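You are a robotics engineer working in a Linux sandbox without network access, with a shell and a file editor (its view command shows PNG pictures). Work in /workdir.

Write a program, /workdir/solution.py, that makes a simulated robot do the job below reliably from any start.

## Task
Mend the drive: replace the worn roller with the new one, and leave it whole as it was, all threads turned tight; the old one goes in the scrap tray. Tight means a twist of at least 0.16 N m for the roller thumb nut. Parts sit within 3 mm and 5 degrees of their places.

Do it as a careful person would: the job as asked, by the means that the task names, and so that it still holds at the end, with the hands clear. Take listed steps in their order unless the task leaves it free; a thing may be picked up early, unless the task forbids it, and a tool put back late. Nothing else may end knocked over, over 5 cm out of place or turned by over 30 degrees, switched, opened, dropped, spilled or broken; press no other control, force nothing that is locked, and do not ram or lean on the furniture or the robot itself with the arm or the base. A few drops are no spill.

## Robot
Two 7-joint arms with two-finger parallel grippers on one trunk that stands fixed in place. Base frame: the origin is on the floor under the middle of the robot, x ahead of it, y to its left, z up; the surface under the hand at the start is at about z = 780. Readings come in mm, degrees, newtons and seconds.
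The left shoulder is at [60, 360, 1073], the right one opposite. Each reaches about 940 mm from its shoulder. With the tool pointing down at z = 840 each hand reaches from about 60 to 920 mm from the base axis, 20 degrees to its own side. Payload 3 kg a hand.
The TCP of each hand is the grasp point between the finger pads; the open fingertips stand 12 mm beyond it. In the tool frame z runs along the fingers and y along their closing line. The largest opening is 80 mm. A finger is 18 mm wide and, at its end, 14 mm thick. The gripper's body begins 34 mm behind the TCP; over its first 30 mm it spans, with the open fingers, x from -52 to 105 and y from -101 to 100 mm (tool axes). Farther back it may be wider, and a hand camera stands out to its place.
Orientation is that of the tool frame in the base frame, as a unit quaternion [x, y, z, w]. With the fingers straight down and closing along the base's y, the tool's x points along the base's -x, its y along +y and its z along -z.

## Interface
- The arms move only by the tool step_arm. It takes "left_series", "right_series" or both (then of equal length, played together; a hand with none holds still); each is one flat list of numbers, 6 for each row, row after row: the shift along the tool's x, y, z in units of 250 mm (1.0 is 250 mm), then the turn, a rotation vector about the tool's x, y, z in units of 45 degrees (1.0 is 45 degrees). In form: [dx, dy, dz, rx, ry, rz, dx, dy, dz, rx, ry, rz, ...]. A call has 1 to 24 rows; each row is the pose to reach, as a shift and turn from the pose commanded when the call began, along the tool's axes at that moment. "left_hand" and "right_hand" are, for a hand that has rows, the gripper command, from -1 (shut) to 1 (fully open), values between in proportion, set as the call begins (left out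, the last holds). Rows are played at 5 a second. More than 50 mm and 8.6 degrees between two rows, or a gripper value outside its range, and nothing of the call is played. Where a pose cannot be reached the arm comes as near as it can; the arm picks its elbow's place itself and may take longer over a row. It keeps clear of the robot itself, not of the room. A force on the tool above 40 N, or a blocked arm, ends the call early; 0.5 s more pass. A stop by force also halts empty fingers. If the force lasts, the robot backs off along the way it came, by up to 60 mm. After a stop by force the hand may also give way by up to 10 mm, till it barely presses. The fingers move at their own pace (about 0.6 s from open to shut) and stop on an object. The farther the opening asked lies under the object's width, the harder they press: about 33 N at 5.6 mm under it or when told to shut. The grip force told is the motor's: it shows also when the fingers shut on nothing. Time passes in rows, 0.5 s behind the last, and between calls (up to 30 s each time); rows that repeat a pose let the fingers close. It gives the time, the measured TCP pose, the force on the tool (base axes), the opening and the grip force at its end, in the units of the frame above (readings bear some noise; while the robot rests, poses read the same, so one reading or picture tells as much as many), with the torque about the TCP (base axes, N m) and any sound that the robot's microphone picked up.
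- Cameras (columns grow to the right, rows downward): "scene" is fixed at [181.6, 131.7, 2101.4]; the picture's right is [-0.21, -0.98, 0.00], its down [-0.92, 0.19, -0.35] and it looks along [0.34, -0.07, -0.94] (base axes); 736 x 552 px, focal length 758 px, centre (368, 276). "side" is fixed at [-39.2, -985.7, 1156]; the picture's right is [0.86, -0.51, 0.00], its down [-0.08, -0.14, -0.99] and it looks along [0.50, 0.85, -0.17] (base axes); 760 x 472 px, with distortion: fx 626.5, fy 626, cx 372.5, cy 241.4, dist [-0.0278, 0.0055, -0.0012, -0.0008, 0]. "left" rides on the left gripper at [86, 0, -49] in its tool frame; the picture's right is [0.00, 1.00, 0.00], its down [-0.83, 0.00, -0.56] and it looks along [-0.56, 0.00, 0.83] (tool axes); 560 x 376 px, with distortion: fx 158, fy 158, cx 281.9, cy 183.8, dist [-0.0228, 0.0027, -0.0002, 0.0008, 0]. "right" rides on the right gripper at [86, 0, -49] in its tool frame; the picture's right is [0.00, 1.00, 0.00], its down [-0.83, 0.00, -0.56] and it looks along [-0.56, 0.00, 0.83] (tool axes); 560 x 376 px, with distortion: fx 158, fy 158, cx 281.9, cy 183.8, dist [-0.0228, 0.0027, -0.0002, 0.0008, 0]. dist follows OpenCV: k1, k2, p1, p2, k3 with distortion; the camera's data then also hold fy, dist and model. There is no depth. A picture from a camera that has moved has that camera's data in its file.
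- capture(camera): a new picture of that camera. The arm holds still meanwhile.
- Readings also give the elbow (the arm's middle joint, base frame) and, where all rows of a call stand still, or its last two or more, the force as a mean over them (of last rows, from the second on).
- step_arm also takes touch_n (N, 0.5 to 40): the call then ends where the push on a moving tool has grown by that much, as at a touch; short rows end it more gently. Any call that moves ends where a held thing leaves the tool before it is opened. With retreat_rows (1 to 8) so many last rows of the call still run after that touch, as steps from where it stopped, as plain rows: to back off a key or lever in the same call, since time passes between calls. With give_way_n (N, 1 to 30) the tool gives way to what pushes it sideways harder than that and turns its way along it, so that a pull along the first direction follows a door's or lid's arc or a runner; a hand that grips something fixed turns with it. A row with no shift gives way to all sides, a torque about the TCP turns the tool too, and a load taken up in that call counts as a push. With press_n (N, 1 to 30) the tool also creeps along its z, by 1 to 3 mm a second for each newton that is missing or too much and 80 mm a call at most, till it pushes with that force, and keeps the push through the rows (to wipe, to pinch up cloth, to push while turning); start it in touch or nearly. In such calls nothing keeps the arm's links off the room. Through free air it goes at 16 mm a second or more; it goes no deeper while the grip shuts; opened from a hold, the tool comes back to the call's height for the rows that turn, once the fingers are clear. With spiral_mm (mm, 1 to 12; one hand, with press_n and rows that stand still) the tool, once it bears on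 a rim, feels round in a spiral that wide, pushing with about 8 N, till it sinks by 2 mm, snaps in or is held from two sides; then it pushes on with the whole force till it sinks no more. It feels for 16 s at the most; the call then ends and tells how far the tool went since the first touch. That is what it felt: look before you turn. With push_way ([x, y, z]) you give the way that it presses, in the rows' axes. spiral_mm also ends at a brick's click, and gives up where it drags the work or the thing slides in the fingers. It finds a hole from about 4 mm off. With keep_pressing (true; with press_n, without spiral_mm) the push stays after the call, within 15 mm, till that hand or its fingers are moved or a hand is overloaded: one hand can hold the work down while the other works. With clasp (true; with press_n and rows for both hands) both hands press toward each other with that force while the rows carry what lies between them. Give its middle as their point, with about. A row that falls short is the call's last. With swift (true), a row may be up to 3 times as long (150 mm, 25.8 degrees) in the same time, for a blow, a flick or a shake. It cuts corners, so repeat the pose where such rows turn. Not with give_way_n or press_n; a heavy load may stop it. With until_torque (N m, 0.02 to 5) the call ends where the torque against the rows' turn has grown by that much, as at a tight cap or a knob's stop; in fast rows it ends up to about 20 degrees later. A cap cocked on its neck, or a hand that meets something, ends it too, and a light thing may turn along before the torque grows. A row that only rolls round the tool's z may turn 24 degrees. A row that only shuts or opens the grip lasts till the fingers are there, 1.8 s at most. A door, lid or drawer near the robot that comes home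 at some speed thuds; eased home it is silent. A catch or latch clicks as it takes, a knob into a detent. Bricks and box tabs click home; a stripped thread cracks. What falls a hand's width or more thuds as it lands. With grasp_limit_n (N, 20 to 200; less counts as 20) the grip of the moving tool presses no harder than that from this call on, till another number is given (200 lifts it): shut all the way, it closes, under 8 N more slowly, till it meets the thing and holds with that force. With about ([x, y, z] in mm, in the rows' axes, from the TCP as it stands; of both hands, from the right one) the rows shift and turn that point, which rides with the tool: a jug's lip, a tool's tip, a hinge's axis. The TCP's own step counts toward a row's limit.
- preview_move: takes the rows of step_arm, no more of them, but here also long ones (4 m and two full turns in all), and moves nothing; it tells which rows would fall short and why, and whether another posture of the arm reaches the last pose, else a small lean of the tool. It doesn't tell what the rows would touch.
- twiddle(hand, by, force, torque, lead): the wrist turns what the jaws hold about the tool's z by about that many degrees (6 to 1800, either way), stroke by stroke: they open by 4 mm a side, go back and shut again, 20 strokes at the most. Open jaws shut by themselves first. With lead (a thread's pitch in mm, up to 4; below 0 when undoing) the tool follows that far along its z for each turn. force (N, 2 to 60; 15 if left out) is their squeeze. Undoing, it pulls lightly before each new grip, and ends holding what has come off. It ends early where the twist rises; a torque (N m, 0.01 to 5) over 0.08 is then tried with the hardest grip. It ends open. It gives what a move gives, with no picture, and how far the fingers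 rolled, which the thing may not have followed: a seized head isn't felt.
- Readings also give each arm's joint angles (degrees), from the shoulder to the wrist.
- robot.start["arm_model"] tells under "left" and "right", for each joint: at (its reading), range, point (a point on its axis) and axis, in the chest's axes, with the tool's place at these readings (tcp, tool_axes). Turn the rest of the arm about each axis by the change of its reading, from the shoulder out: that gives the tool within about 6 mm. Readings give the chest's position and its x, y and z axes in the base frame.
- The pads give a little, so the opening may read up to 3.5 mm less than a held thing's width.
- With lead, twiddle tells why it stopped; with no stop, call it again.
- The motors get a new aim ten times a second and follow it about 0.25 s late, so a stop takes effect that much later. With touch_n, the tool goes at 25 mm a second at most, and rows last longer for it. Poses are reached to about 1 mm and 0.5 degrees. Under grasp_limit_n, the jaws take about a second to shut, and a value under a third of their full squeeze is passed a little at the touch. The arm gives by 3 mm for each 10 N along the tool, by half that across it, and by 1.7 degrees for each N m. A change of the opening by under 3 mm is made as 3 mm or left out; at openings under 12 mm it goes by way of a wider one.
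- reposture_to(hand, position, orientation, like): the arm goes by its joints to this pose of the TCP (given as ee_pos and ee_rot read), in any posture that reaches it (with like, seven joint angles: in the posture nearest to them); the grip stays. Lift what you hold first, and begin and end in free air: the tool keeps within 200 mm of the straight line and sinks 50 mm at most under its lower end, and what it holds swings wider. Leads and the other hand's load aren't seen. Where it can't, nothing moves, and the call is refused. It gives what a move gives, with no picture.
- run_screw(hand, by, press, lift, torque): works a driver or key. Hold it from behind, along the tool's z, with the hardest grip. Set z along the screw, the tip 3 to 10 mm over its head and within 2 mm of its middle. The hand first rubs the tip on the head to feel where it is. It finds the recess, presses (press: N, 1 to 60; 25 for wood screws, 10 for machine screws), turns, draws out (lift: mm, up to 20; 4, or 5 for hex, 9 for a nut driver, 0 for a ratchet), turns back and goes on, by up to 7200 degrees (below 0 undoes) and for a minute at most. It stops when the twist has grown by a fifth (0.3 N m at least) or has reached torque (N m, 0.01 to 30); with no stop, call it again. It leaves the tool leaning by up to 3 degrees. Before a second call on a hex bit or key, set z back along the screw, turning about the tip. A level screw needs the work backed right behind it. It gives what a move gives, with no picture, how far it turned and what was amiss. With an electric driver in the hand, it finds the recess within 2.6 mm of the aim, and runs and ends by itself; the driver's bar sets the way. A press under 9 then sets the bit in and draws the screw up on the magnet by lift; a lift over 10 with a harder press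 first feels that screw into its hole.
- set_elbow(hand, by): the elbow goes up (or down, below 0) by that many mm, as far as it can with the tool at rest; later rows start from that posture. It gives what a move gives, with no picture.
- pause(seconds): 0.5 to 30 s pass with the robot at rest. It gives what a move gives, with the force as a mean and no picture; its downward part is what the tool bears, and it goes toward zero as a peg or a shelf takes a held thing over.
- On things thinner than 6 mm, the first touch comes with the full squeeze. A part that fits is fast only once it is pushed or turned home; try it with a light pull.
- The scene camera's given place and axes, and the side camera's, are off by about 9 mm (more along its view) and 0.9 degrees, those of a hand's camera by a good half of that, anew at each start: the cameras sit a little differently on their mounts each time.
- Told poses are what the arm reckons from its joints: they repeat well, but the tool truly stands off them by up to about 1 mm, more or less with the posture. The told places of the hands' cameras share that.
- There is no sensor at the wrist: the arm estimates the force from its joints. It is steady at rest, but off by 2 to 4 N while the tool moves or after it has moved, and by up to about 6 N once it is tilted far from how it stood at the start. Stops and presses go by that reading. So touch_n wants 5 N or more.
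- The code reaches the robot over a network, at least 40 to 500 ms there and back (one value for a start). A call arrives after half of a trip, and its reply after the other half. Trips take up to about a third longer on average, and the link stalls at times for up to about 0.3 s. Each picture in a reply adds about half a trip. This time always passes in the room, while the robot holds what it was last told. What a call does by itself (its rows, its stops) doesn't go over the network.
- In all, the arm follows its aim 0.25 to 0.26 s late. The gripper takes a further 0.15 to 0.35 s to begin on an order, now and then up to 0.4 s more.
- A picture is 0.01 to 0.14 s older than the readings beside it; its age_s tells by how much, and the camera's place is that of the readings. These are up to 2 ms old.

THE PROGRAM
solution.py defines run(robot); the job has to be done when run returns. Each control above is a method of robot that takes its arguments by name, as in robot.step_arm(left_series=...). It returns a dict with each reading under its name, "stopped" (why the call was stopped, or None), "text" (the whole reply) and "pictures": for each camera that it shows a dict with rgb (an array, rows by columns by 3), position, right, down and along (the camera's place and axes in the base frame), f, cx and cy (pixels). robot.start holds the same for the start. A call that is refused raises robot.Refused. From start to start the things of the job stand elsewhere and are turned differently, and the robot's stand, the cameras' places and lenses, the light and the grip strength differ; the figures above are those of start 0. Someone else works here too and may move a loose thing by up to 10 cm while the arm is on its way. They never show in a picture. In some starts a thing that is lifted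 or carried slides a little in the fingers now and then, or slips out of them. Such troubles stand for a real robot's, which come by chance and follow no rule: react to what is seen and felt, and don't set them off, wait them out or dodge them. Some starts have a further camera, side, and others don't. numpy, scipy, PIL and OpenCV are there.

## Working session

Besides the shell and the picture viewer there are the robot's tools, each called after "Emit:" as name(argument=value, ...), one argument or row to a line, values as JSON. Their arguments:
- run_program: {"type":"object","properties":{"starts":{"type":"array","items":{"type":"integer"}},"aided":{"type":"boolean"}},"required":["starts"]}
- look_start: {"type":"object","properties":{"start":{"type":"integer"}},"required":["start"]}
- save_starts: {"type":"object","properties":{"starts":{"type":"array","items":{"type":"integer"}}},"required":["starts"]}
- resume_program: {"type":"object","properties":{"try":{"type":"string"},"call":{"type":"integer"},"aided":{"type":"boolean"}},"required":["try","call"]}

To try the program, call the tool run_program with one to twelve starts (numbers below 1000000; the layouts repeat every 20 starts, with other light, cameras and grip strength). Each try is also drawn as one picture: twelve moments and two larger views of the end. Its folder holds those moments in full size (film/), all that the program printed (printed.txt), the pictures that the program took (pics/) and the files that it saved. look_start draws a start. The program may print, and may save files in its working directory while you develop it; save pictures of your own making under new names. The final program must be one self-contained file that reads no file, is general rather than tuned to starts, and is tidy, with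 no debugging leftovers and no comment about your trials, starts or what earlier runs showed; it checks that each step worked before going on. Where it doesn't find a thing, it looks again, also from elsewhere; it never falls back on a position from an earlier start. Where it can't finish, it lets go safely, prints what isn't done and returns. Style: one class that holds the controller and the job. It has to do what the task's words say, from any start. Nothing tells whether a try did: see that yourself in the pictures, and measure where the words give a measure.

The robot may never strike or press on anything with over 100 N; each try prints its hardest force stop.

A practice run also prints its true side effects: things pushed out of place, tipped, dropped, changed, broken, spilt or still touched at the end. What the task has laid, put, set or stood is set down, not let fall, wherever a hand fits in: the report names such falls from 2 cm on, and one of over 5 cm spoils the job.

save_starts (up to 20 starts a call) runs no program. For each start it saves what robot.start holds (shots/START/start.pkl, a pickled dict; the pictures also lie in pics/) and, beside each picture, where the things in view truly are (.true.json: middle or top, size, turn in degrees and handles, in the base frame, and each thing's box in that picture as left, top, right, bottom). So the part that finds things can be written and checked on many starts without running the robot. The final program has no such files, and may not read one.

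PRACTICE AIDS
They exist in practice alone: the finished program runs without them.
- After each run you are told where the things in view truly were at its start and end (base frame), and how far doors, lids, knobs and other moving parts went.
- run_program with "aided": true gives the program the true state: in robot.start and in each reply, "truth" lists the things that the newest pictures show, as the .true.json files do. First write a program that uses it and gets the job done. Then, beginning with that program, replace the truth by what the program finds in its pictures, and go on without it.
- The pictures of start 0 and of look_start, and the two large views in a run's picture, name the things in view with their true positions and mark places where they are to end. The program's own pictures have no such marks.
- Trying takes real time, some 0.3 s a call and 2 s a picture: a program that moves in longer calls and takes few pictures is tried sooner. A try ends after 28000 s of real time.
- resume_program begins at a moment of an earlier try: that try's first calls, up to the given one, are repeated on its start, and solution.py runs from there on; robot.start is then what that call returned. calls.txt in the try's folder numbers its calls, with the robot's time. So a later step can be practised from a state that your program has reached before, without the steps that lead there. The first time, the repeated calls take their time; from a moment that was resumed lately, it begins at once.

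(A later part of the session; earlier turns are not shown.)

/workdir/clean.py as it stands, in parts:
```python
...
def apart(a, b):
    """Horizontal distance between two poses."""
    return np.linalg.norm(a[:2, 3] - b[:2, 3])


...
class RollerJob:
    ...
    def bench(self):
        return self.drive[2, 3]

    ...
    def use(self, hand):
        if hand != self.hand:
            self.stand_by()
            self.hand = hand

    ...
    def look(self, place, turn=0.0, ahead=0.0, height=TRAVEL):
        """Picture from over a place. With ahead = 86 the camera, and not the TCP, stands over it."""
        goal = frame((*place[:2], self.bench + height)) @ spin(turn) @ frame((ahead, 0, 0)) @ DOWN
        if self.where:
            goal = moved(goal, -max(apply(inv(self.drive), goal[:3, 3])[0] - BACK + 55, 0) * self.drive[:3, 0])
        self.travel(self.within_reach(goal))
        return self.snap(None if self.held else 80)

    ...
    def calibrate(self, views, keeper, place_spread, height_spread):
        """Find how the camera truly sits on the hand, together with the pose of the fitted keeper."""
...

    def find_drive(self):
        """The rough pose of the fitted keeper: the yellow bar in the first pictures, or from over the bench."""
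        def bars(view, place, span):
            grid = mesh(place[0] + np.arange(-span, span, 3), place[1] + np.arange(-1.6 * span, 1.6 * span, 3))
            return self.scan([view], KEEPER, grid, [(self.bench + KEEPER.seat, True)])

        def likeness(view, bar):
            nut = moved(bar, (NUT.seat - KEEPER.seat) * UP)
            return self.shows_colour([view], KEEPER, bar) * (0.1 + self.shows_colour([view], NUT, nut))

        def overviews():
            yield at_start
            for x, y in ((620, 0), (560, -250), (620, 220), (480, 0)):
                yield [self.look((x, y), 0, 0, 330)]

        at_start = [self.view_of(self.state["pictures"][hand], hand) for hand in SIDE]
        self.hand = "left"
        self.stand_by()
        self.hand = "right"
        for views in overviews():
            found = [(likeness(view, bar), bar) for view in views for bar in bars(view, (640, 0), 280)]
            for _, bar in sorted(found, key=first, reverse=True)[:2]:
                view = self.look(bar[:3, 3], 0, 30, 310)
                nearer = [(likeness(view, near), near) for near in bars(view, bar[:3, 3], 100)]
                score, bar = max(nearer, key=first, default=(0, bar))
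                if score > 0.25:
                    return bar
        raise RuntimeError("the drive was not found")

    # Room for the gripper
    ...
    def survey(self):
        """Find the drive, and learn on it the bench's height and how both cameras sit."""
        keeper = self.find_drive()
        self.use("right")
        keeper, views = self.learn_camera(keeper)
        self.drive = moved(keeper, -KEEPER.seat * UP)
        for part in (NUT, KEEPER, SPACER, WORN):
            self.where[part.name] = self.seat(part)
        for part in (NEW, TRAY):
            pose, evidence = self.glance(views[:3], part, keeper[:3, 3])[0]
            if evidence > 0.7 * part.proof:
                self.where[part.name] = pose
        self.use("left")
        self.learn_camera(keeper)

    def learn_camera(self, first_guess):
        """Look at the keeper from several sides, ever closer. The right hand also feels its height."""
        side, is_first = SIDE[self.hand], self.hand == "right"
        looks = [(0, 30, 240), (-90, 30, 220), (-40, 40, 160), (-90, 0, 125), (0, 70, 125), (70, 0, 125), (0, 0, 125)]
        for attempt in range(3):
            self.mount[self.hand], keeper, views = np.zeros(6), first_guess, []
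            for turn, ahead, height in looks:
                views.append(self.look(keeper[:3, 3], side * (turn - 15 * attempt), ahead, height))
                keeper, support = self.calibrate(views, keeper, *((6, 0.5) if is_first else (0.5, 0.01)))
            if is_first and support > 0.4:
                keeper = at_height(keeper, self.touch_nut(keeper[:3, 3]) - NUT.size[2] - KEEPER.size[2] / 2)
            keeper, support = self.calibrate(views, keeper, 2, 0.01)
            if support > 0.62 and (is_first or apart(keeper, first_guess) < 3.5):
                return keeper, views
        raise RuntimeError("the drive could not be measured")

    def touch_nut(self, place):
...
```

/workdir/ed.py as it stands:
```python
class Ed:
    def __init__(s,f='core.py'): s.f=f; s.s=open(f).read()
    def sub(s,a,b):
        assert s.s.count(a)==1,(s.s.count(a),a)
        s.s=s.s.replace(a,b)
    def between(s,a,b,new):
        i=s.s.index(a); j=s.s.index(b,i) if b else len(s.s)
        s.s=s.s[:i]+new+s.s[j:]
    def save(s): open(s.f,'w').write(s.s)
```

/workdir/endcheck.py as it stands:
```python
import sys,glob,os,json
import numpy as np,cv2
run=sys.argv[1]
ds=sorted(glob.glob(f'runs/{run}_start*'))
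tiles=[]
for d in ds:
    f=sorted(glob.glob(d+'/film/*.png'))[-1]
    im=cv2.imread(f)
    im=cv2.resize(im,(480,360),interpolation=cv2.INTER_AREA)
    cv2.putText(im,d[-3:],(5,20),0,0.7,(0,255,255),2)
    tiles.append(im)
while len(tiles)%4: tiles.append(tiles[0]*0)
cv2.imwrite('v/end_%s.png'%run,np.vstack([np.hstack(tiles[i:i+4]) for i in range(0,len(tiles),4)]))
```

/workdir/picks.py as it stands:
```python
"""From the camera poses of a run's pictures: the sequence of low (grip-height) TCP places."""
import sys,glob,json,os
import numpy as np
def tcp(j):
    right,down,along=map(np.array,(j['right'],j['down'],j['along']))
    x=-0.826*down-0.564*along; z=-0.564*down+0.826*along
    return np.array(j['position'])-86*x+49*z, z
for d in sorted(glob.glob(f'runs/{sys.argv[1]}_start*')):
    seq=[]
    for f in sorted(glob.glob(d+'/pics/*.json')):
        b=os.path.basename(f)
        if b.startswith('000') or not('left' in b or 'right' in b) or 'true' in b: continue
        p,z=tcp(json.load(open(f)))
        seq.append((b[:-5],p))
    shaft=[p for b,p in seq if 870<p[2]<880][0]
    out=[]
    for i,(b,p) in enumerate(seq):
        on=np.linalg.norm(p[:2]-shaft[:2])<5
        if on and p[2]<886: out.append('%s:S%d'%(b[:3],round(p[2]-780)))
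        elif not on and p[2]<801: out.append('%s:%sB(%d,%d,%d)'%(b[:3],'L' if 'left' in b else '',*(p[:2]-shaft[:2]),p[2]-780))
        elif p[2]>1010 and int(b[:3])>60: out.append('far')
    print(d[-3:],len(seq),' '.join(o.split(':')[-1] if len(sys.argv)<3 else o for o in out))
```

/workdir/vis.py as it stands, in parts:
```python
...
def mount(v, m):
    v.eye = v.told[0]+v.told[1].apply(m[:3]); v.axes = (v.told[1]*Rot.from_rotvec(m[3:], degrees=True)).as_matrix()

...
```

```bash
cd /workdir && python - <<'E'
import glob,re,numpy as np
rows=[]
for d in sorted(glob.glob('runs/01[3-9]_start*')+glob.glob('runs/020_start*')):
    try: L=open(d+'/notes.txt').read().splitlines()
    except: continue
    cal={}
    for l in L:
        m=re.match(r'\s*\d+ #\d+ (\w) calibrated .* q([\d.]+)',l)
        if m: cal[m[1]]=float(m[2])
    mins={}
    for l in L:
        m=re.match(r'\s*\d+ #\d+ (\w) (seen|stud) ([a-z ]+) \[([^\]]+)\] h\S+ t(\S+) q([\d.]+) \| true \[([^\]]+)\]',l)
        if m:
            p=np.array(m[4].split(),float); t=np.array(m[7].split(),float)
            if np.linalg.norm((p-t)[:2])<3 and float(m[5])<1: mins.setdefault(m[2][1]+m[3][:5],[]).append(float(m[6]))
    if int(d[5:8])<=15: print(d[5:],cal,' '.join('%s %.2f'%(k,min(v)) for k,v in sorted(mins.items())))
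    else: print(d[5:],cal)
E
grep -n "proof=" clean.py | sed -E 's/^.*name="([a-z ]+)".*proof=([0-9.]+).*/\1 \2/'
```

```text
013_start5 {'r': 0.81, 'l': 0.78} ekeepe 0.85 enew r 0.69 escrap 0.86 espace 0.67 ethumb 0.66 eworn  0.52 tthumb 0.76
013_start6 {'r': 0.8, 'l': 0.8} ekeepe 0.80 enew r 0.63 escrap 0.83 espace 0.60 ethumb 0.71 eworn  0.56 tthumb 0.75
013_start7 {'r': 0.79, 'l': 0.8} ekeepe 0.74 enew r 0.68 escrap 0.87 espace 0.61 ethumb 0.67 eworn  0.64 tthumb 0.80
014_start10 {'r': 0.77, 'l': 0.79} ekeepe 0.78 enew r 0.64 escrap 0.86 espace 0.61 ethumb 0.70 eworn  0.61 tthumb 0.67
014_start11 {'r': 0.75, 'l': 0.78} ekeepe 0.77 enew r 0.69 escrap 0.80 espace 0.58 ethumb 0.67 eworn  0.47 tthumb 0.82
014_start14 {'r': 0.81, 'l': 0.79} ekeepe 0.77 enew r 0.68 escrap 0.83 espace 0.66 ethumb 0.68 eworn  0.57 tthumb 0.74
014_start15 {'r': 0.78, 'l': 0.81} ekeepe 0.80 enew r 0.64 escrap 0.81 espace 0.60 ethumb 0.67 eworn  0.58 tthumb 0.62
014_start17 {'r': 0.8, 'l': 0.76} ekeepe 0.83 enew r 0.74 escrap 0.82 espace 0.63 ethumb 0.69 eworn  0.54 tthumb 0.72
014_start19 {'r': 0.76, 'l': 0.8} ekeepe 0.81 enew r 0.65 escrap 0.80 espace 0.62 ethumb 0.64 eworn  0.65 tthumb 0.69
014_start8 {'r': 0.8, 'l': 0.82} ekeepe 0.79 enew r 0.69 escrap 0.80 espace 0.69 ethumb 0.73 eworn  0.60 tthumb 0.84
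014_start9 {'r': 0.79, 'l': 0.86} ekeepe 0.71 enew r 0.59 escrap 0.85 espace 0.54 ethumb 0.75 eworn  0.59 tthumb 0.75
015_start20 {'r': 0.81, 'l': 0.8} ekeepe 0.83 enew r 0.67 escrap 0.83 espace 0.65 ethumb 0.67 eworn  0.57 tthumb 0.71
015_start21 {'r': 0.8, 'l': 0.75} ekeepe 0.81 enew r 0.63 escrap 0.75 espace 0.61 ethumb 0.67 eworn  0.43 tthumb 0.69
015_start22 {'r': 0.81, 'l': 0.8} ekeepe 0.82 enew r 0.66 escrap 0.87 espace 0.65 ethumb 0.69 eworn  0.62 tthumb 0.77
015_start23 {'r': 0.78, 'l': 0.79} ekeepe 0.82 enew r 0.64 escrap 0.84 espace 0.62 ethumb 0.69 eworn  0.60 tthumb 0.78
015_start24 {'r': 0.83, 'l': 0.77} ekeepe 0.81 enew r 0.69 escrap 0.80 espace 0.65 ethumb 0.69 eworn  0.45 tthumb 0.67
015_start25 {'r': 0.81, 'l': 0.83} ekeepe 0.84 enew r 0.64 escrap 0.84 espace 0.66 ethumb 0.70 eworn  0.57 tthumb 0.74
015_start26 {'r': 0.82, 'l': 0.8} ekeepe 0.80 enew r 0.63 escrap 0.87 espace 0.67 ethumb 0.70 eworn  0.56 tthumb 0.76
015_start27 {'r': 0.77, 'l': 0.78} ekeepe 0.76 enew r 0.59 escrap 0.77 espace 0.57 ethumb 0.72 eworn  0.55 tthumb 0.69
015_start32 {'r': 0.82, 'l': 0.78} ekeepe 0.84 enew r 0.69 escrap 0.87 espace 0.64 ethumb 0.72 eworn  0.65 tthumb 0.78
015_start33 {'r': 0.82, 'l': 0.8} ekeepe 0.83 enew r 0.67 escrap 0.84 espace 0.64 ethumb 0.69 eworn  0.57 tthumb 0.63
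015_start36 {'r': 0.78, 'l': 0.81} ekeepe 0.78 enew r 0.65 escrap 0.88 espace 0.59 ethumb 0.70 eworn  0.62 tthumb 0.79
015_start38 {'r': 0.84, 'l': 0.82} ekeepe 0.84 enew r 0.71 escrap 0.79 espace 0.62 ethumb 0.58 eworn  0.33 tthumb 0.73
016_start29 {'r': 0.8, 'l': 0.77}
016_start30 {'r': 0.8, 'l': 0.81}
016_start42 {'r': 0.75, 'l': 0.76}
018_start29 {'r': 0.8, 'l': 0.77}
018_start42 {'r': 0.75, 'l': 0.77}
018_start56 {'r': 0.77, 'l': 0.8}
018_start58 {'r': 0.8, 'l': 0.82}
019_start40 {'r': 0.82, 'l': 0.79}
019_start45 {'r': 0.78, 'l': 0.78}
019_start48 {'r': 0.79, 'l': 0.78}
019_start55 {'r': 0.83, 'l': 0.71}
020_start44 {'r': 0.79, 'l': 0.81}
020_start49 {'r': 0.72, 'l': 0.79}
020_start57 {'r': 0.81, 'l': 0.81}
thumb nut 0.48
keeper 0.5
spacer 0.46
worn roller 0.26
new roller 0.28
scrap tray 0.6
```

```bash
cd /workdir && python - <<'E'
from ed import Ed
e=Ed('clean.py')
e.sub('''    def find_drive(self):
        """The rough pose of the fitted keeper: the yellow bar in the first pictures, or from over the bench."""
''','''    def spot_keeper(self):
        """Rough poses of the fitted keeper: yellow bars with a dark middle that have its outline, seen from above."""
''')
e.sub('''            for _, bar in sorted(found, key=first, reverse=True)[:2]:
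                view = self.look(bar[:3, 3], 0, 30, 310)
                nearer = [(likeness(view, near), near) for near in bars(view, bar[:3, 3], 100)]
                score, bar = max(nearer, key=first, default=(0, bar))
                if score > 0.25:
                    return bar
        raise RuntimeError("the drive was not found")
''','''            for _, bar in sorted(found, key=first, reverse=True)[:3]:
                self.mount[self.hand] = np.zeros(6)
                view = self.look(bar[:3, 3], 0, 30, 310)
                nearer = [(likeness(view, near), near) for near in bars(view, bar[:3, 3], 100)]
                score, bar = max(nearer, key=first, default=(0, bar))
                if score > 0.18 and self.calibrate([view], bar, 6, 0.5)[1] > 0.52:
                    yield bar
''')
e.sub('''        keeper = self.find_drive()
        self.use("right")
        keeper, views = self.learn_camera(keeper)
        self.drive''','''        found = next(filter(None, map(self.learn_camera, self.spot_keeper())), None)
        if not found:
            raise RuntimeError("the drive was not found")
        keeper, views = found
        self.drive''')
e.sub('''        self.use("left")
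        self.learn_camera(keeper)

    def learn_camera(self, first_guess):
        """Look at the keeper from several sides, ever closer. The right hand also feels its height."""
''','''        self.use("left")
        if not self.learn_camera(keeper):
            raise RuntimeError("the left camera could not measure the drive")

    def learn_camera(self, first_guess):
        """Look at the keeper from several sides, ever closer; the right hand also feels its height.

        Returns its pose and the pictures, or None if they don't agree.
        """
''')
e.sub('''            if support > 0.62 and (is_first or apart(keeper, first_guess) < 3.5):
                return keeper, views
        raise RuntimeError("the drive could not be measured")
''','''            if support > 0.64 - 0.05 * attempt and (is_first or apart(keeper, first_guess) < 3.5):
                return keeper, views
        return None
''')
e.save()
E
awk 'length>120' clean.py; sed -i 's/\]\[0\]$/][0]/' picks.py; python - <<'E'
s=open('/workdir/picks.py').read()
s=s.replace("    shaft=[p for b,p in seq if 870<p[2]<880][0]\n","    shaft=([p for b,p in seq if 870<p[2]<880]+[np.zeros(3)])[0]\n")
open('/workdir/picks.py','w').write(s)
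E
python picks.py 027; cp clean.py solution.py; python -c "import solution"; grep -n "def spot_keeper" -A36 clean.py
```

```text
124 83 S95 S97 S102 S104 S103 S85 S97 S78 S88 S64 B(-27,-209,15) S65 B(-20,-275,13) S78 B(41,-261,13) S85 B(23,-164,14) S103 S102 S98 S96 S96 S95
125 95 S96 S98 S100 S102 S103 S85 S96 S78 S88 S65 B(42,-175,15) S66 B(-13,-170,13) B(-13,-169,13) S78 B(13,-360,12) B(14,-360,13) S85 B(-4,-218,16) S104 S105 S102 S99 S96
126 83 S96 S98 S101 S104 S103 S85 S96 S79 S90 S66 B(30,-182,15) S69 B(-27,-211,13) S77 B(75,-274,13) S86 B(7,-242,15) S104 S101 S100 S98 S96
127 22 
128 94 S95 S98 S102 S104 S103 S85 S97 S78 S88 S63 S88 S64 B(43,-267,14) S65 B(-14,-149,12) S76 B(-58,-222,13) S86 B(9,-190,14) S103 S100 S98 S96 S95
129 87 S95 S98 S101 S102 S103 S85 S96 S78 S88 S64 B(18,-194,14) S65 B(9,-322,12) S89 S76 B(-48,-189,12) S89 B(7,-257,15) B(6,-259,15) S104 S102 S99 S98 S95
130 85 S96 S99 S102 S104 S103 S86 S97 S80 S89 S65 B(-61,-144,15) S66 B(48,-145,13) S78 B(10,-289,13) S86 B(10,-189,15) S104 S101 S98 S97 S96
131 81 S97 S99 S102 S105 S87 S97 S79 S91 S67 B(76,-228,16) S66 B(14,-253,14) S79 B(-50,-189,14) S86 B(9,-190,16) S105 S103 S100 S97 S97
132 89 S97 S99 S101 S103 S103 S86 S97 S79 S90 S66 B(-65,25,16) B(47,-147,15) S66 B(-15,-149,13) S77 B(0,-287,13) S85 B(10,-189,15) S104 S102 S98 S97 S96
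133 82 S95 S98 S103 S105 S103 S84 S96 S78 S89 S65 B(92,-148,15) S65 B(-16,-150,12) S77 B(1,-288,12) S85 B(10,-190,14) S103 S101 S97 S94 S95
134 83 S97 S99 S102 S105 S104 S87 S96 S78 S91 S66 B(62,-167,16) S67 B(0,-149,13) S90 S78 B(9,-298,13) S86 B(5,-197,16) S104 S102 S99 S96 S97
138 82 S96 S99 S101 S103 S104 S86 S97 S79 S89 S66 B(-47,-147,15) S66 B(-54,-210,13) S77 B(1,-288,13) S86 B(10,-190,15) S104 S102 S99 S98 S96
650:    def spot_keeper(self):
651-        """Rough poses of the fitted keeper: yellow bars with a dark middle that have its outline, seen from above."""
652-        def bars(view, place, span):
653-            grid = mesh(place[0] + np.arange(-span, span, 3), place[1] + np.arange(-1.6 * span, 1.6 * span, 3))
654-            return self.scan([view], KEEPER, grid, [(self.bench + KEEPER.seat, True)])
655-
656-        def likeness(view, bar):
657-            nut = moved(bar, (NUT.seat - KEEPER.seat) * UP)
658-            return self.shows_colour([view], KEEPER, bar) * (0.1 + self.shows_colour([view], NUT, nut))
659-
660-        def overviews():
661-            yield at_start
662-            for x, y in ((620, 0), (560, -250), (620, 220), (480, 0)):
663-                yield [self.look((x, y), 0, 0, 330)]
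664-
665-        at_start = [self.view_of(self.state["pictures"][hand], hand) for hand in SIDE]
666-        self.hand = "left"
667-        self.stand_by()
668-        self.hand = "right"
669-        for views in overviews():
670-            found = [(likeness(view, bar), bar) for view in views for bar in bars(view, (640, 0), 280)]
671-            for _, bar in sorted(found, key=first, reverse=True)[:3]:
672-                self.mount[self.hand] = np.zeros(6)
673-                view = self.look(bar[:3, 3], 0, 30, 310)
674-                nearer = [(likeness(view, near), near) for near in bars(view, bar[:3, 3], 100)]
675-                score, bar = max(nearer, key=first, default=(0, bar))
676-                if score > 0.18 and self.calibrate([view], bar, 6, 0.5)[1] > 0.52:
677-                    yield bar
678-
679-    # Room for the gripper
680-
681-    def obstacles(self, part):
682-        """Points on the tops of the drive, the tray's rim and the loose parts other than the given one."""
683-        def top(pose, x0, x1, y0, y1, z):
684-            x, y = np.meshgrid(np.linspace(x0, x1, int(x1 - x0) // 5 + 2), np.linspace(y0, y1, int(y1 - y0) // 5 + 2))
685-            return apply(pose, np.c_[x.ravel(), y.ravel(), np.full(x.size, z)])
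686-
```

Emit:
run_program(
  starts=[127,135,136,137,139,140,141,142,143,144,147,156],
)

```text
start 127: the program ran to its end; ended at 891 s after 390 calls; force stops 0; side effects: none; picture: runs/029_start127/film.png
truly, at the start (base frame, mm): new roller middle [649.0, -177.0, 787.0], turned -122.0 degrees; roller spacer middle [701.0, 50.0, 848.0], turned -90.0 degrees; roller keeper middle [701.0, 50.0, 856.0], turned -90.0 degrees; roller thumb nut middle [701.0, 50.0, 869.0], turned -90.0 degrees; worn roller middle [701.0, 50.0, 837.0], turned -90.0 degrees; scrap tray top [690.0, 235.0, 784.0], turned -90.0 degrees; scrap tray middle [690.0, 235.0, 793.0], turned -90.0 degrees; cross screwdriver middle [680.0, 435.0, 795.0], turned -77.0 degrees
truly, at the end (base frame, mm): new roller middle [701.0, 50.0, 837.0], turned -122.0 degrees; roller spacer middle [701.0, 50.0, 848.0], turned -100.0 degrees; roller keeper middle [701.0, 49.0, 856.0], turned -90.0 degrees; roller thumb nut middle [701.0, 50.0, 869.0], turned 172.0 degrees; worn roller middle [690.0, 234.0, 791.0], turned -93.0 degrees; scrap tray top [690.0, 234.0, 784.0], turned -90.0 degrees; cross screwdriver middle [680.0, 435.0, 795.0], turned -77.0 degrees; scrap tray middle [690.0, 234.0, 793.0], turned -90.0 degrees
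truly, parts that move: circuit breaker lever turns from 0 (shut) to 50 (open) degrees: -0 at the start, -0 to -0 on the way, -0 at the end
The new roller is fitted, the thumb nut is tight and the worn roller lies in the scrap tray.

start 135: the program ran to its end; ended at 831 s after 352 calls; force stops 0; side effects: none; picture: runs/029_start135/film.png
truly, at the start (base frame, mm): new roller middle [633.0, -140.0, 787.0], turned 56.0 degrees; roller keeper middle [651.0, 0.0, 856.0], turned -90.0 degrees; roller thumb nut middle [651.0, 0.0, 869.0], turned -90.0 degrees; worn roller middle [651.0, 0.0, 837.0], turned -90.0 degrees; scrap tray top [640.0, 185.0, 784.0], turned -90.0 degrees; scrap tray middle [640.0, 185.0, 793.0], turned -90.0 degrees; cross screwdriver middle [630.0, 385.0, 795.0], turned -77.0 degrees; insulating tape middle [824.0, 233.0, 789.0], turned -111.0 degrees; hook-up wire middle [878.0, -213.0, 781.0]
truly, at the end (base frame, mm): new roller middle [651.0, 0.0, 837.0], turned -14.0 degrees; roller keeper middle [651.0, 0.0, 856.0], turned -90.0 degrees; roller thumb nut middle [651.0, 0.0, 869.0], turned -94.0 degrees; worn roller middle [640.0, 185.0, 791.0], turned -90.0 degrees; scrap tray top [640.0, 185.0, 784.0], turned -90.0 degrees; cross screwdriver middle [630.0, 385.0, 795.0], turned -77.0 degrees; scrap tray middle [640.0, 185.0, 793.0], turned -90.0 degrees
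truly, parts that move: circuit breaker lever turns from 0 (shut) to 50 (open) degrees: -0 at the start, -0 to -0 on the way, -0 at the end
The new roller is fitted, the thumb nut is tight and the worn roller lies in the scrap tray.

start 136: the program ran to its end; ended at 820 s after 353 calls; force stops 0; side effects: none; picture: runs/029_start136/film.png
truly, at the start (base frame, mm): new roller middle [662.0, -70.0, 787.0], turned -78.0 degrees; roller keeper middle [601.0, 100.0, 856.0], turned -90.0 degrees; roller thumb nut middle [601.0, 100.0, 869.0], turned -90.0 degrees; worn roller middle [601.0, 100.0, 837.0], turned -90.0 degrees; scrap tray top [590.0, 285.0, 784.0], turned -90.0 degrees; scrap tray middle [590.0, 285.0, 793.0], turned -90.0 degrees; cross screwdriver middle [580.0, 485.0, 795.0], turned -77.0 degrees; insulating tape middle [774.0, 333.0, 789.0], turned -111.0 degrees; hook-up wire middle [828.0, -113.0, 781.0]; bit case middle [880.0, -295.0, 794.0], turned -85.0 degrees; pliers middle [809.0, 521.0, 788.0], turned -108.0 degrees
truly, at the end (base frame, mm): new roller middle [601.0, 100.0, 837.0], turned -137.0 degrees; roller keeper middle [602.0, 100.0, 856.0], turned -90.0 degrees; roller thumb nut middle [601.0, 100.0, 869.0], turned -93.0 degrees; worn roller middle [589.0, 285.0, 791.0], turned -90.0 degrees; scrap tray top [591.0, 285.0, 784.0], turned -90.0 degrees; cross screwdriver middle [580.0, 485.0, 795.0], turned -77.0 degrees; scrap tray middle [591.0, 285.0, 793.0], turned -90.0 degrees
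truly, parts that move: circuit breaker lever turns from 0 (shut) to 50 (open) degrees: -0 at the start, -0 to -0 on the way, -0 at the end
The new roller is fitted, the thumb nut is tight and the worn roller lies in the scrap tray.

start 137: the program ran to its end; ended at 882 s after 350 calls; force stops 0; side effects: none; picture: runs/029_start137/film.png
truly, at the start (base frame, mm): new roller middle [808.0, -235.0, 787.0], turned -79.0 degrees; roller keeper middle [701.0, -50.0, 856.0], turned -90.0 degrees; roller thumb nut middle [701.0, -50.0, 869.0], turned -90.0 degrees; worn roller middle [701.0, -50.0, 837.0], turned -90.0 degrees; scrap tray top [690.0, 135.0, 784.0], turned -90.0 degrees; scrap tray middle [690.0, 135.0, 793.0], turned -90.0 degrees; cross screwdriver middle [680.0, 335.0, 795.0], turned -77.0 degrees
truly, at the end (base frame, mm): new roller middle [700.0, -50.0, 837.0], turned -79.0 degrees; roller keeper middle [702.0, -50.0, 856.0], turned -90.0 degrees; roller thumb nut middle [701.0, -50.0, 869.0], turned 90.0 degrees; worn roller middle [690.0, 135.0, 791.0], turned -90.0 degrees; scrap tray top [691.0, 135.0, 784.0], turned -90.0 degrees; cross screwdriver middle [680.0, 335.0, 795.0], turned -77.0 degrees
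truly, parts that move: circuit breaker lever turns from 0 (shut) to 50 (open) degrees: -0 at the start, -0 to -0 on the way, -0 at the end
The new roller is fitted, the thumb nut is tight and the worn roller lies in the scrap tray.

start 139: the program ran to its end; ended at 884 s after 361 calls; force stops 0; side effects: none; picture: runs/029_start139/film.png
truly, at the start (base frame, mm): new roller middle [719.0, -332.0, 787.0], turned 152.0 degrees; roller spacer middle [701.0, -50.0, 848.0], turned -90.0 degrees; roller keeper middle [701.0, -50.0, 856.0], turned -90.0 degrees; roller thumb nut middle [701.0, -50.0, 869.0], turned -90.0 degrees; worn roller middle [701.0, -50.0, 837.0], turned -90.0 degrees; scrap tray top [690.0, 135.0, 784.0], turned -90.0 degrees; scrap tray middle [690.0, 135.0, 793.0], turned -90.0 degrees; cross screwdriver middle [680.0, 335.0, 795.0], turned -77.0 degrees
truly, at the end (base frame, mm): new roller middle [701.0, -50.0, 837.0], turned 153.0 degrees; roller spacer middle [701.0, -50.0, 848.0], turned -90.0 degrees; roller keeper middle [701.0, -50.0, 856.0], turned -90.0 degrees; roller thumb nut middle [701.0, -50.0, 869.0], turned -93.0 degrees; worn roller middle [690.0, 135.0, 791.0], turned -90.0 degrees; scrap tray top [690.0, 135.0, 784.0], turned -90.0 degrees; cross screwdriver middle [680.0, 335.0, 795.0], turned -77.0 degrees
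truly, parts that move: circuit breaker lever turns from 0 (shut) to 50 (open) degrees: -0 at the start, -0 to -0 on the way, -0 at the end
The new roller is fitted, the thumb nut is tight and the worn roller lies in the scrap tray.

start 140: the program ran to its end; ended at 829 s after 420 calls; force stops 0; side effects: none; picture: runs/029_start140/film.png
truly, at the start (base frame, mm): new roller middle [616.0, -185.0, 787.0], turned 161.0 degrees; roller keeper middle [601.0, -50.0, 856.0], turned -90.0 degrees; roller thumb nut middle [601.0, -50.0, 869.0], turned -90.0 degrees; worn roller middle [601.0, -50.0, 837.0], turned -90.0 degrees; scrap tray top [590.0, 135.0, 784.0], turned -90.0 degrees; scrap tray middle [590.0, 135.0, 793.0], turned -90.0 degrees; cross screwdriver middle [580.0, 335.0, 795.0], turned -77.0 degrees; insulating tape middle [774.0, 183.0, 789.0], turned -111.0 degrees; pliers middle [809.0, 371.0, 788.0], turned -108.0 degrees
truly, at the end (base frame, mm): new roller middle [601.0, -50.0, 837.0], turned 102.0 degrees; roller keeper middle [601.0, -51.0, 856.0], turned -90.0 degrees; roller thumb nut middle [601.0, -50.0, 869.0], turned -102.0 degrees; worn roller middle [584.0, 135.0, 791.0], turned -90.0 degrees; scrap tray top [591.0, 135.0, 784.0], turned -90.0 degrees; cross screwdriver middle [580.0, 335.0, 795.0], turned -77.0 degrees
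truly, parts that move: circuit breaker lever turns from 0 (shut) to 50 (open) degrees: -0 at the start, -0 to -0 on the way, -0 at the end
The new roller is fitted, the thumb nut is tight and the worn roller lies in the scrap tray.

start 141: the program ran to its end; ended at 853 s after 379 calls; force stops 0; side effects: none; picture: runs/029_start141/film.png
truly, at the start (base frame, mm): new roller middle [645.0, -229.0, 787.0], turned 134.0 degrees; roller keeper middle [701.0, -50.0, 856.0], turned -90.0 degrees; roller thumb nut middle [701.0, -50.0, 869.0], turned -90.0 degrees; worn roller middle [701.0, -50.0, 837.0], turned -90.0 degrees; scrap tray top [690.0, 135.0, 784.0], turned -90.0 degrees; scrap tray middle [690.0, 135.0, 793.0], turned -90.0 degrees; cross screwdriver middle [680.0, 335.0, 795.0], turned -77.0 degrees; insulating tape middle [874.0, 183.0, 789.0], turned -111.0 degrees
truly, at the end (base frame, mm): new roller middle [701.0, -50.0, 837.0], turned 134.0 degrees; roller spacer middle [701.0, -50.0, 848.0], turned -58.0 degrees; roller keeper middle [701.0, -50.0, 856.0], turned -90.0 degrees; roller thumb nut middle [701.0, -50.0, 869.0], turned -91.0 degrees; worn roller middle [689.0, 135.0, 791.0], turned -90.0 degrees; scrap tray top [691.0, 135.0, 784.0], turned -90.0 degrees; cross screwdriver middle [680.0, 335.0, 795.0], turned -77.0 degrees
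truly, parts that move: circuit breaker lever turns from 0 (shut) to 50 (open) degrees: -0 at the start, -0 to -0 on the way, -0 at the end
The new roller is fitted, the thumb nut is tight and the worn roller lies in the scrap tray.

start 142: the program ran to its end; ended at 785 s after 347 calls; force stops 0; side effects: none; picture: runs/029_start142/film.png
truly, at the start (base frame, mm): new roller middle [655.0, -232.0, 787.0], turned -54.0 degrees; roller keeper middle [601.0, -100.0, 856.0], turned -90.0 degrees; roller thumb nut middle [601.0, -100.0, 869.0], turned -90.0 degrees; worn roller middle [601.0, -100.0, 837.0], turned -90.0 degrees; scrap tray top [590.0, 85.0, 784.0], turned -90.0 degrees; cross screwdriver middle [580.0, 285.0, 795.0], turned -77.0 degrees; scrap tray middle [590.0, 85.0, 793.0], turned -90.0 degrees; insulating tape middle [774.0, 133.0, 789.0], turned -111.0 degrees; pliers middle [809.0, 321.0, 788.0], turned -108.0 degrees
truly, at the end (base frame, mm): new roller middle [601.0, -100.0, 837.0], turned -144.0 degrees; roller spacer middle [601.0, -101.0, 848.0], turned -89.0 degrees; roller keeper middle [601.0, -100.0, 856.0], turned -90.0 degrees; roller thumb nut middle [601.0, -100.0, 869.0], turned -91.0 degrees; worn roller middle [588.0, 85.0, 791.0], turned -90.0 degrees; scrap tray top [590.0, 85.0, 784.0], turned -90.0 degrees; cross screwdriver middle [580.0, 285.0, 795.0], turned -77.0 degrees
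truly, parts that move: circuit breaker lever turns from 0 (shut) to 50 (open) degrees: -0 at the start, -0 to -0 on the way, -0 at the end
The new roller is fitted, the thumb nut is tight and the worn roller lies in the scrap tray.

start 143: the program ran to its end; ended at 808 s after 387 calls; force stops 0; side effects: none; picture: runs/029_start143/film.png
truly, at the start (base frame, mm): new roller middle [603.0, 22.0, 787.0], turned 98.0 degrees; roller spacer middle [701.0, 0.0, 848.0], turned -90.0 degrees; roller keeper middle [701.0, 0.0, 856.0], turned -90.0 degrees; roller thumb nut middle [701.0, 0.0, 869.0], turned -90.0 degrees; worn roller middle [701.0, 0.0, 837.0], turned -90.0 degrees; scrap tray top [690.0, 185.0, 784.0], turned -90.0 degrees; scrap tray middle [690.0, 185.0, 793.0], turned -90.0 degrees; cross screwdriver middle [680.0, 385.0, 795.0], turned -77.0 degrees; insulating tape middle [874.0, 233.0, 789.0], turned -111.0 degrees
truly, at the end (base frame, mm): new roller middle [701.0, 0.0, 837.0], turned 99.0 degrees; roller spacer middle [701.0, 0.0, 848.0], turned -63.0 degrees; roller keeper middle [702.0, 0.0, 856.0], turned -90.0 degrees; roller thumb nut middle [701.0, 0.0, 869.0], turned -93.0 degrees; worn roller middle [689.0, 185.0, 791.0], turned -90.0 degrees; scrap tray top [690.0, 185.0, 784.0], turned -90.0 degrees; cross screwdriver middle [680.0, 385.0, 795.0], turned -77.0 degrees
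truly, parts that move: circuit breaker lever turns from 0 (shut) to 50 (open) degrees: -0 at the start, -0 to -0 on the way, -0 at the end
The new roller is fitted, the thumb nut is tight and the worn roller lies in the scrap tray.

start 144: the program ran to its end; ended at 787 s after 349 calls; force stops 0; side effects: none; picture: runs/029_start144/film.png
truly, at the start (base frame, mm): new roller middle [674.0, -209.0, 787.0], turned 169.0 degrees; roller spacer middle [701.0, 0.0, 848.0], turned -90.0 degrees; roller keeper middle [701.0, 0.0, 856.0], turned -90.0 degrees; roller thumb nut middle [701.0, 0.0, 869.0], turned -90.0 degrees; worn roller middle [701.0, 0.0, 837.0], turned -90.0 degrees; scrap tray top [690.0, 185.0, 784.0], turned -90.0 degrees; scrap tray middle [690.0, 185.0, 793.0], turned -90.0 degrees; cross screwdriver middle [680.0, 385.0, 795.0], turned -77.0 degrees
truly, at the end (base frame, mm): new roller middle [701.0, 0.0, 837.0], turned 170.0 degrees; roller spacer middle [701.0, 1.0, 848.0], turned -91.0 degrees; roller keeper middle [701.0, 0.0, 856.0], turned -90.0 degrees; roller thumb nut middle [701.0, 0.0, 869.0], turned 90.0 degrees; worn roller middle [691.0, 185.0, 791.0], turned -90.0 degrees; scrap tray top [691.0, 185.0, 784.0], turned -90.0 degrees; cross screwdriver middle [680.0, 385.0, 795.0], turned -77.0 degrees
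truly, parts that move: circuit breaker lever turns from 0 (shut) to 50 (open) degrees: -0 at the start, -0 to -0 on the way, -0 at the end
The new roller is fitted, the thumb nut is tight and the worn roller lies in the scrap tray.

start 147: the program ran to its end; ended at 832 s after 367 calls; force stops 0; side effects: none; picture: runs/029_start147/film.png
truly, at the start (base frame, mm): new roller middle [649.0, -177.0, 787.0], turned -122.0 degrees; roller spacer middle [701.0, 50.0, 848.0], turned -90.0 degrees; roller keeper middle [701.0, 50.0, 856.0], turned -90.0 degrees; roller thumb nut middle [701.0, 50.0, 869.0], turned -90.0 degrees; worn roller middle [701.0, 50.0, 837.0], turned -90.0 degrees; scrap tray top [690.0, 235.0, 784.0], turned -90.0 degrees; cross screwdriver middle [680.0, 435.0, 795.0], turned -77.0 degrees; scrap tray middle [690.0, 235.0, 793.0], turned -90.0 degrees
truly, at the end (base frame, mm): new roller middle [701.0, 50.0, 837.0], turned -116.0 degrees; roller spacer middle [701.0, 50.0, 848.0], turned -109.0 degrees; roller keeper middle [701.0, 49.0, 856.0], turned -90.0 degrees; roller thumb nut middle [701.0, 50.0, 869.0], turned -104.0 degrees; worn roller middle [690.0, 235.0, 791.0], turned -90.0 degrees; scrap tray top [690.0, 235.0, 784.0], turned -90.0 degrees; cross screwdriver middle [680.0, 435.0, 795.0], turned -77.0 degrees; scrap tray middle [690.0, 235.0, 793.0], turned -90.0 degrees
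truly, parts that move: circuit breaker lever turns from 0 (shut) to 50 (open) degrees: -0 at the start, -0 to -0 on the way, -0 at the end
The new roller is fitted, the thumb nut is tight and the worn roller lies in the scrap tray.

start 156: the program ran to its end; ended at 809 s after 358 calls; force stops 0; side effects: none; picture: runs/029_start156/film.png
truly, at the start (base frame, mm): new roller middle [662.0, -70.0, 787.0], turned -78.0 degrees; roller keeper middle [601.0, 100.0, 856.0], turned -90.0 degrees; roller thumb nut middle [601.0, 100.0, 869.0], turned -90.0 degrees; worn roller middle [601.0, 100.0, 837.0], turned -90.0 degrees; scrap tray top [590.0, 285.0, 784.0], turned -90.0 degrees; scrap tray middle [590.0, 285.0, 793.0], turned -90.0 degrees; cross screwdriver middle [580.0, 485.0, 795.0], turned -77.0 degrees; insulating tape middle [774.0, 333.0, 789.0], turned -111.0 degrees
truly, at the end (base frame, mm): new roller middle [601.0, 100.0, 837.0], turned -138.0 degrees; roller keeper middle [601.0, 100.0, 856.0], turned -90.0 degrees; roller thumb nut middle [601.0, 100.0, 869.0], turned -83.0 degrees; worn roller middle [590.0, 285.0, 791.0], turned -90.0 degrees; scrap tray top [591.0, 285.0, 784.0], turned -90.0 degrees; cross screwdriver middle [580.0, 485.0, 795.0], turned -77.0 degrees; scrap tray middle [591.0, 285.0, 793.0], turned -90.0 degrees
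truly, parts that move: circuit breaker lever turns from 0 (shut) to 50 (open) degrees: -0 at the start, -0 to -0 on the way, -0 at the end
The new roller is fitted, the thumb nut is tight and the worn roller lies in the scrap tray.
```

```bash
cd /workdir && cp clean.py dev/final_v3.py; python picks.py 029 | sed -E 's/S9[5-9] S9[7-9] S10[0-9] (S10[0-9] )+//'; python endcheck.py 029
```

```text
127 95 S97 S100 S101 S105 S103 S86 S97 S79 S89 S64 B(-51,-226,16) S66 B(-19,-151,13) S91 S78 B(19,-289,13) B(4,-291,13) S85 B(10,-190,16) B(21,-134,15) S104 S101 S100 S97 S96
135 83 S86 S95 S78 S88 S64 B(-18,-139,15) S92 S66 B(19,-259,14) S78 B(-48,-237,13) S86 B(9,-200,15) S103 S102 S98 S96 S96
136 83 S86 S96 S78 S88 S64 B(60,-169,15) S65 B(-2,-153,13) S90 S77 B(18,-297,13) S85 B(1,-198,15) S103 S100 S97 S97 S95
137 81 S85 S96 S78 S88 S64 B(107,-184,15) S66 B(-15,-151,13) S77 B(10,-291,13) S85 B(10,-190,14) S103 S100 S99 S96 S96
139 83 S85 S97 S78 S88 S65 B(18,-281,15) S66 B(-21,-149,12) S89 S76 B(80,-199,13) S85 B(10,-189,14) S103 S101 S98 S97 S96
140 103 far far S87 S97 S79 far far S90 S66 B(-50,-125,16) S66 B(-35,-177,14) S78 B(1,-295,13) S86 B(11,-197,16) S104 S102 S99 S97 S96
141 89 S86 S97 S79 far far S88 S63 B(-56,-178,15) S66 B(-37,-141,13) S77 B(2,-287,13) S85 B(12,-190,15) S103 S101 S98 S96 S96
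142 83 S85 S97 S79 S89 S66 B(53,-132,16) S66 B(-14,-151,13) S90 S77 B(10,-290,14) S86 B(11,-191,15) S103 S103 S99 S97 S96
143 92 S86 S103 S86 S97 S79 S89 S65 B(-98,22,16) S66 B(23,-250,12) S80 B(-55,-285,13) S85 B(11,-189,16) S104 S102 S99 S97 S96
144 81 S86 S97 S79 S87 S64 B(-27,-208,15) S65 B(-19,-274,12) S77 B(40,-260,13) S89 B(18,-163,15) S104 S102 S98 S95 S96
147 88 S86 S97 S79 S88 S63 B(-67,-167,15) S66 B(-24,-150,13) S90 S77 B(18,-289,13) S85 B(9,-189,15) S103 S102 S98 S97 S96
156 82 S86 S97 S79 S89 S65 B(61,-169,15) S66 B(-24,-149,14) S80 B(19,-294,13) S86 B(2,-196,15) S104 S101 S99 S96 S96
```

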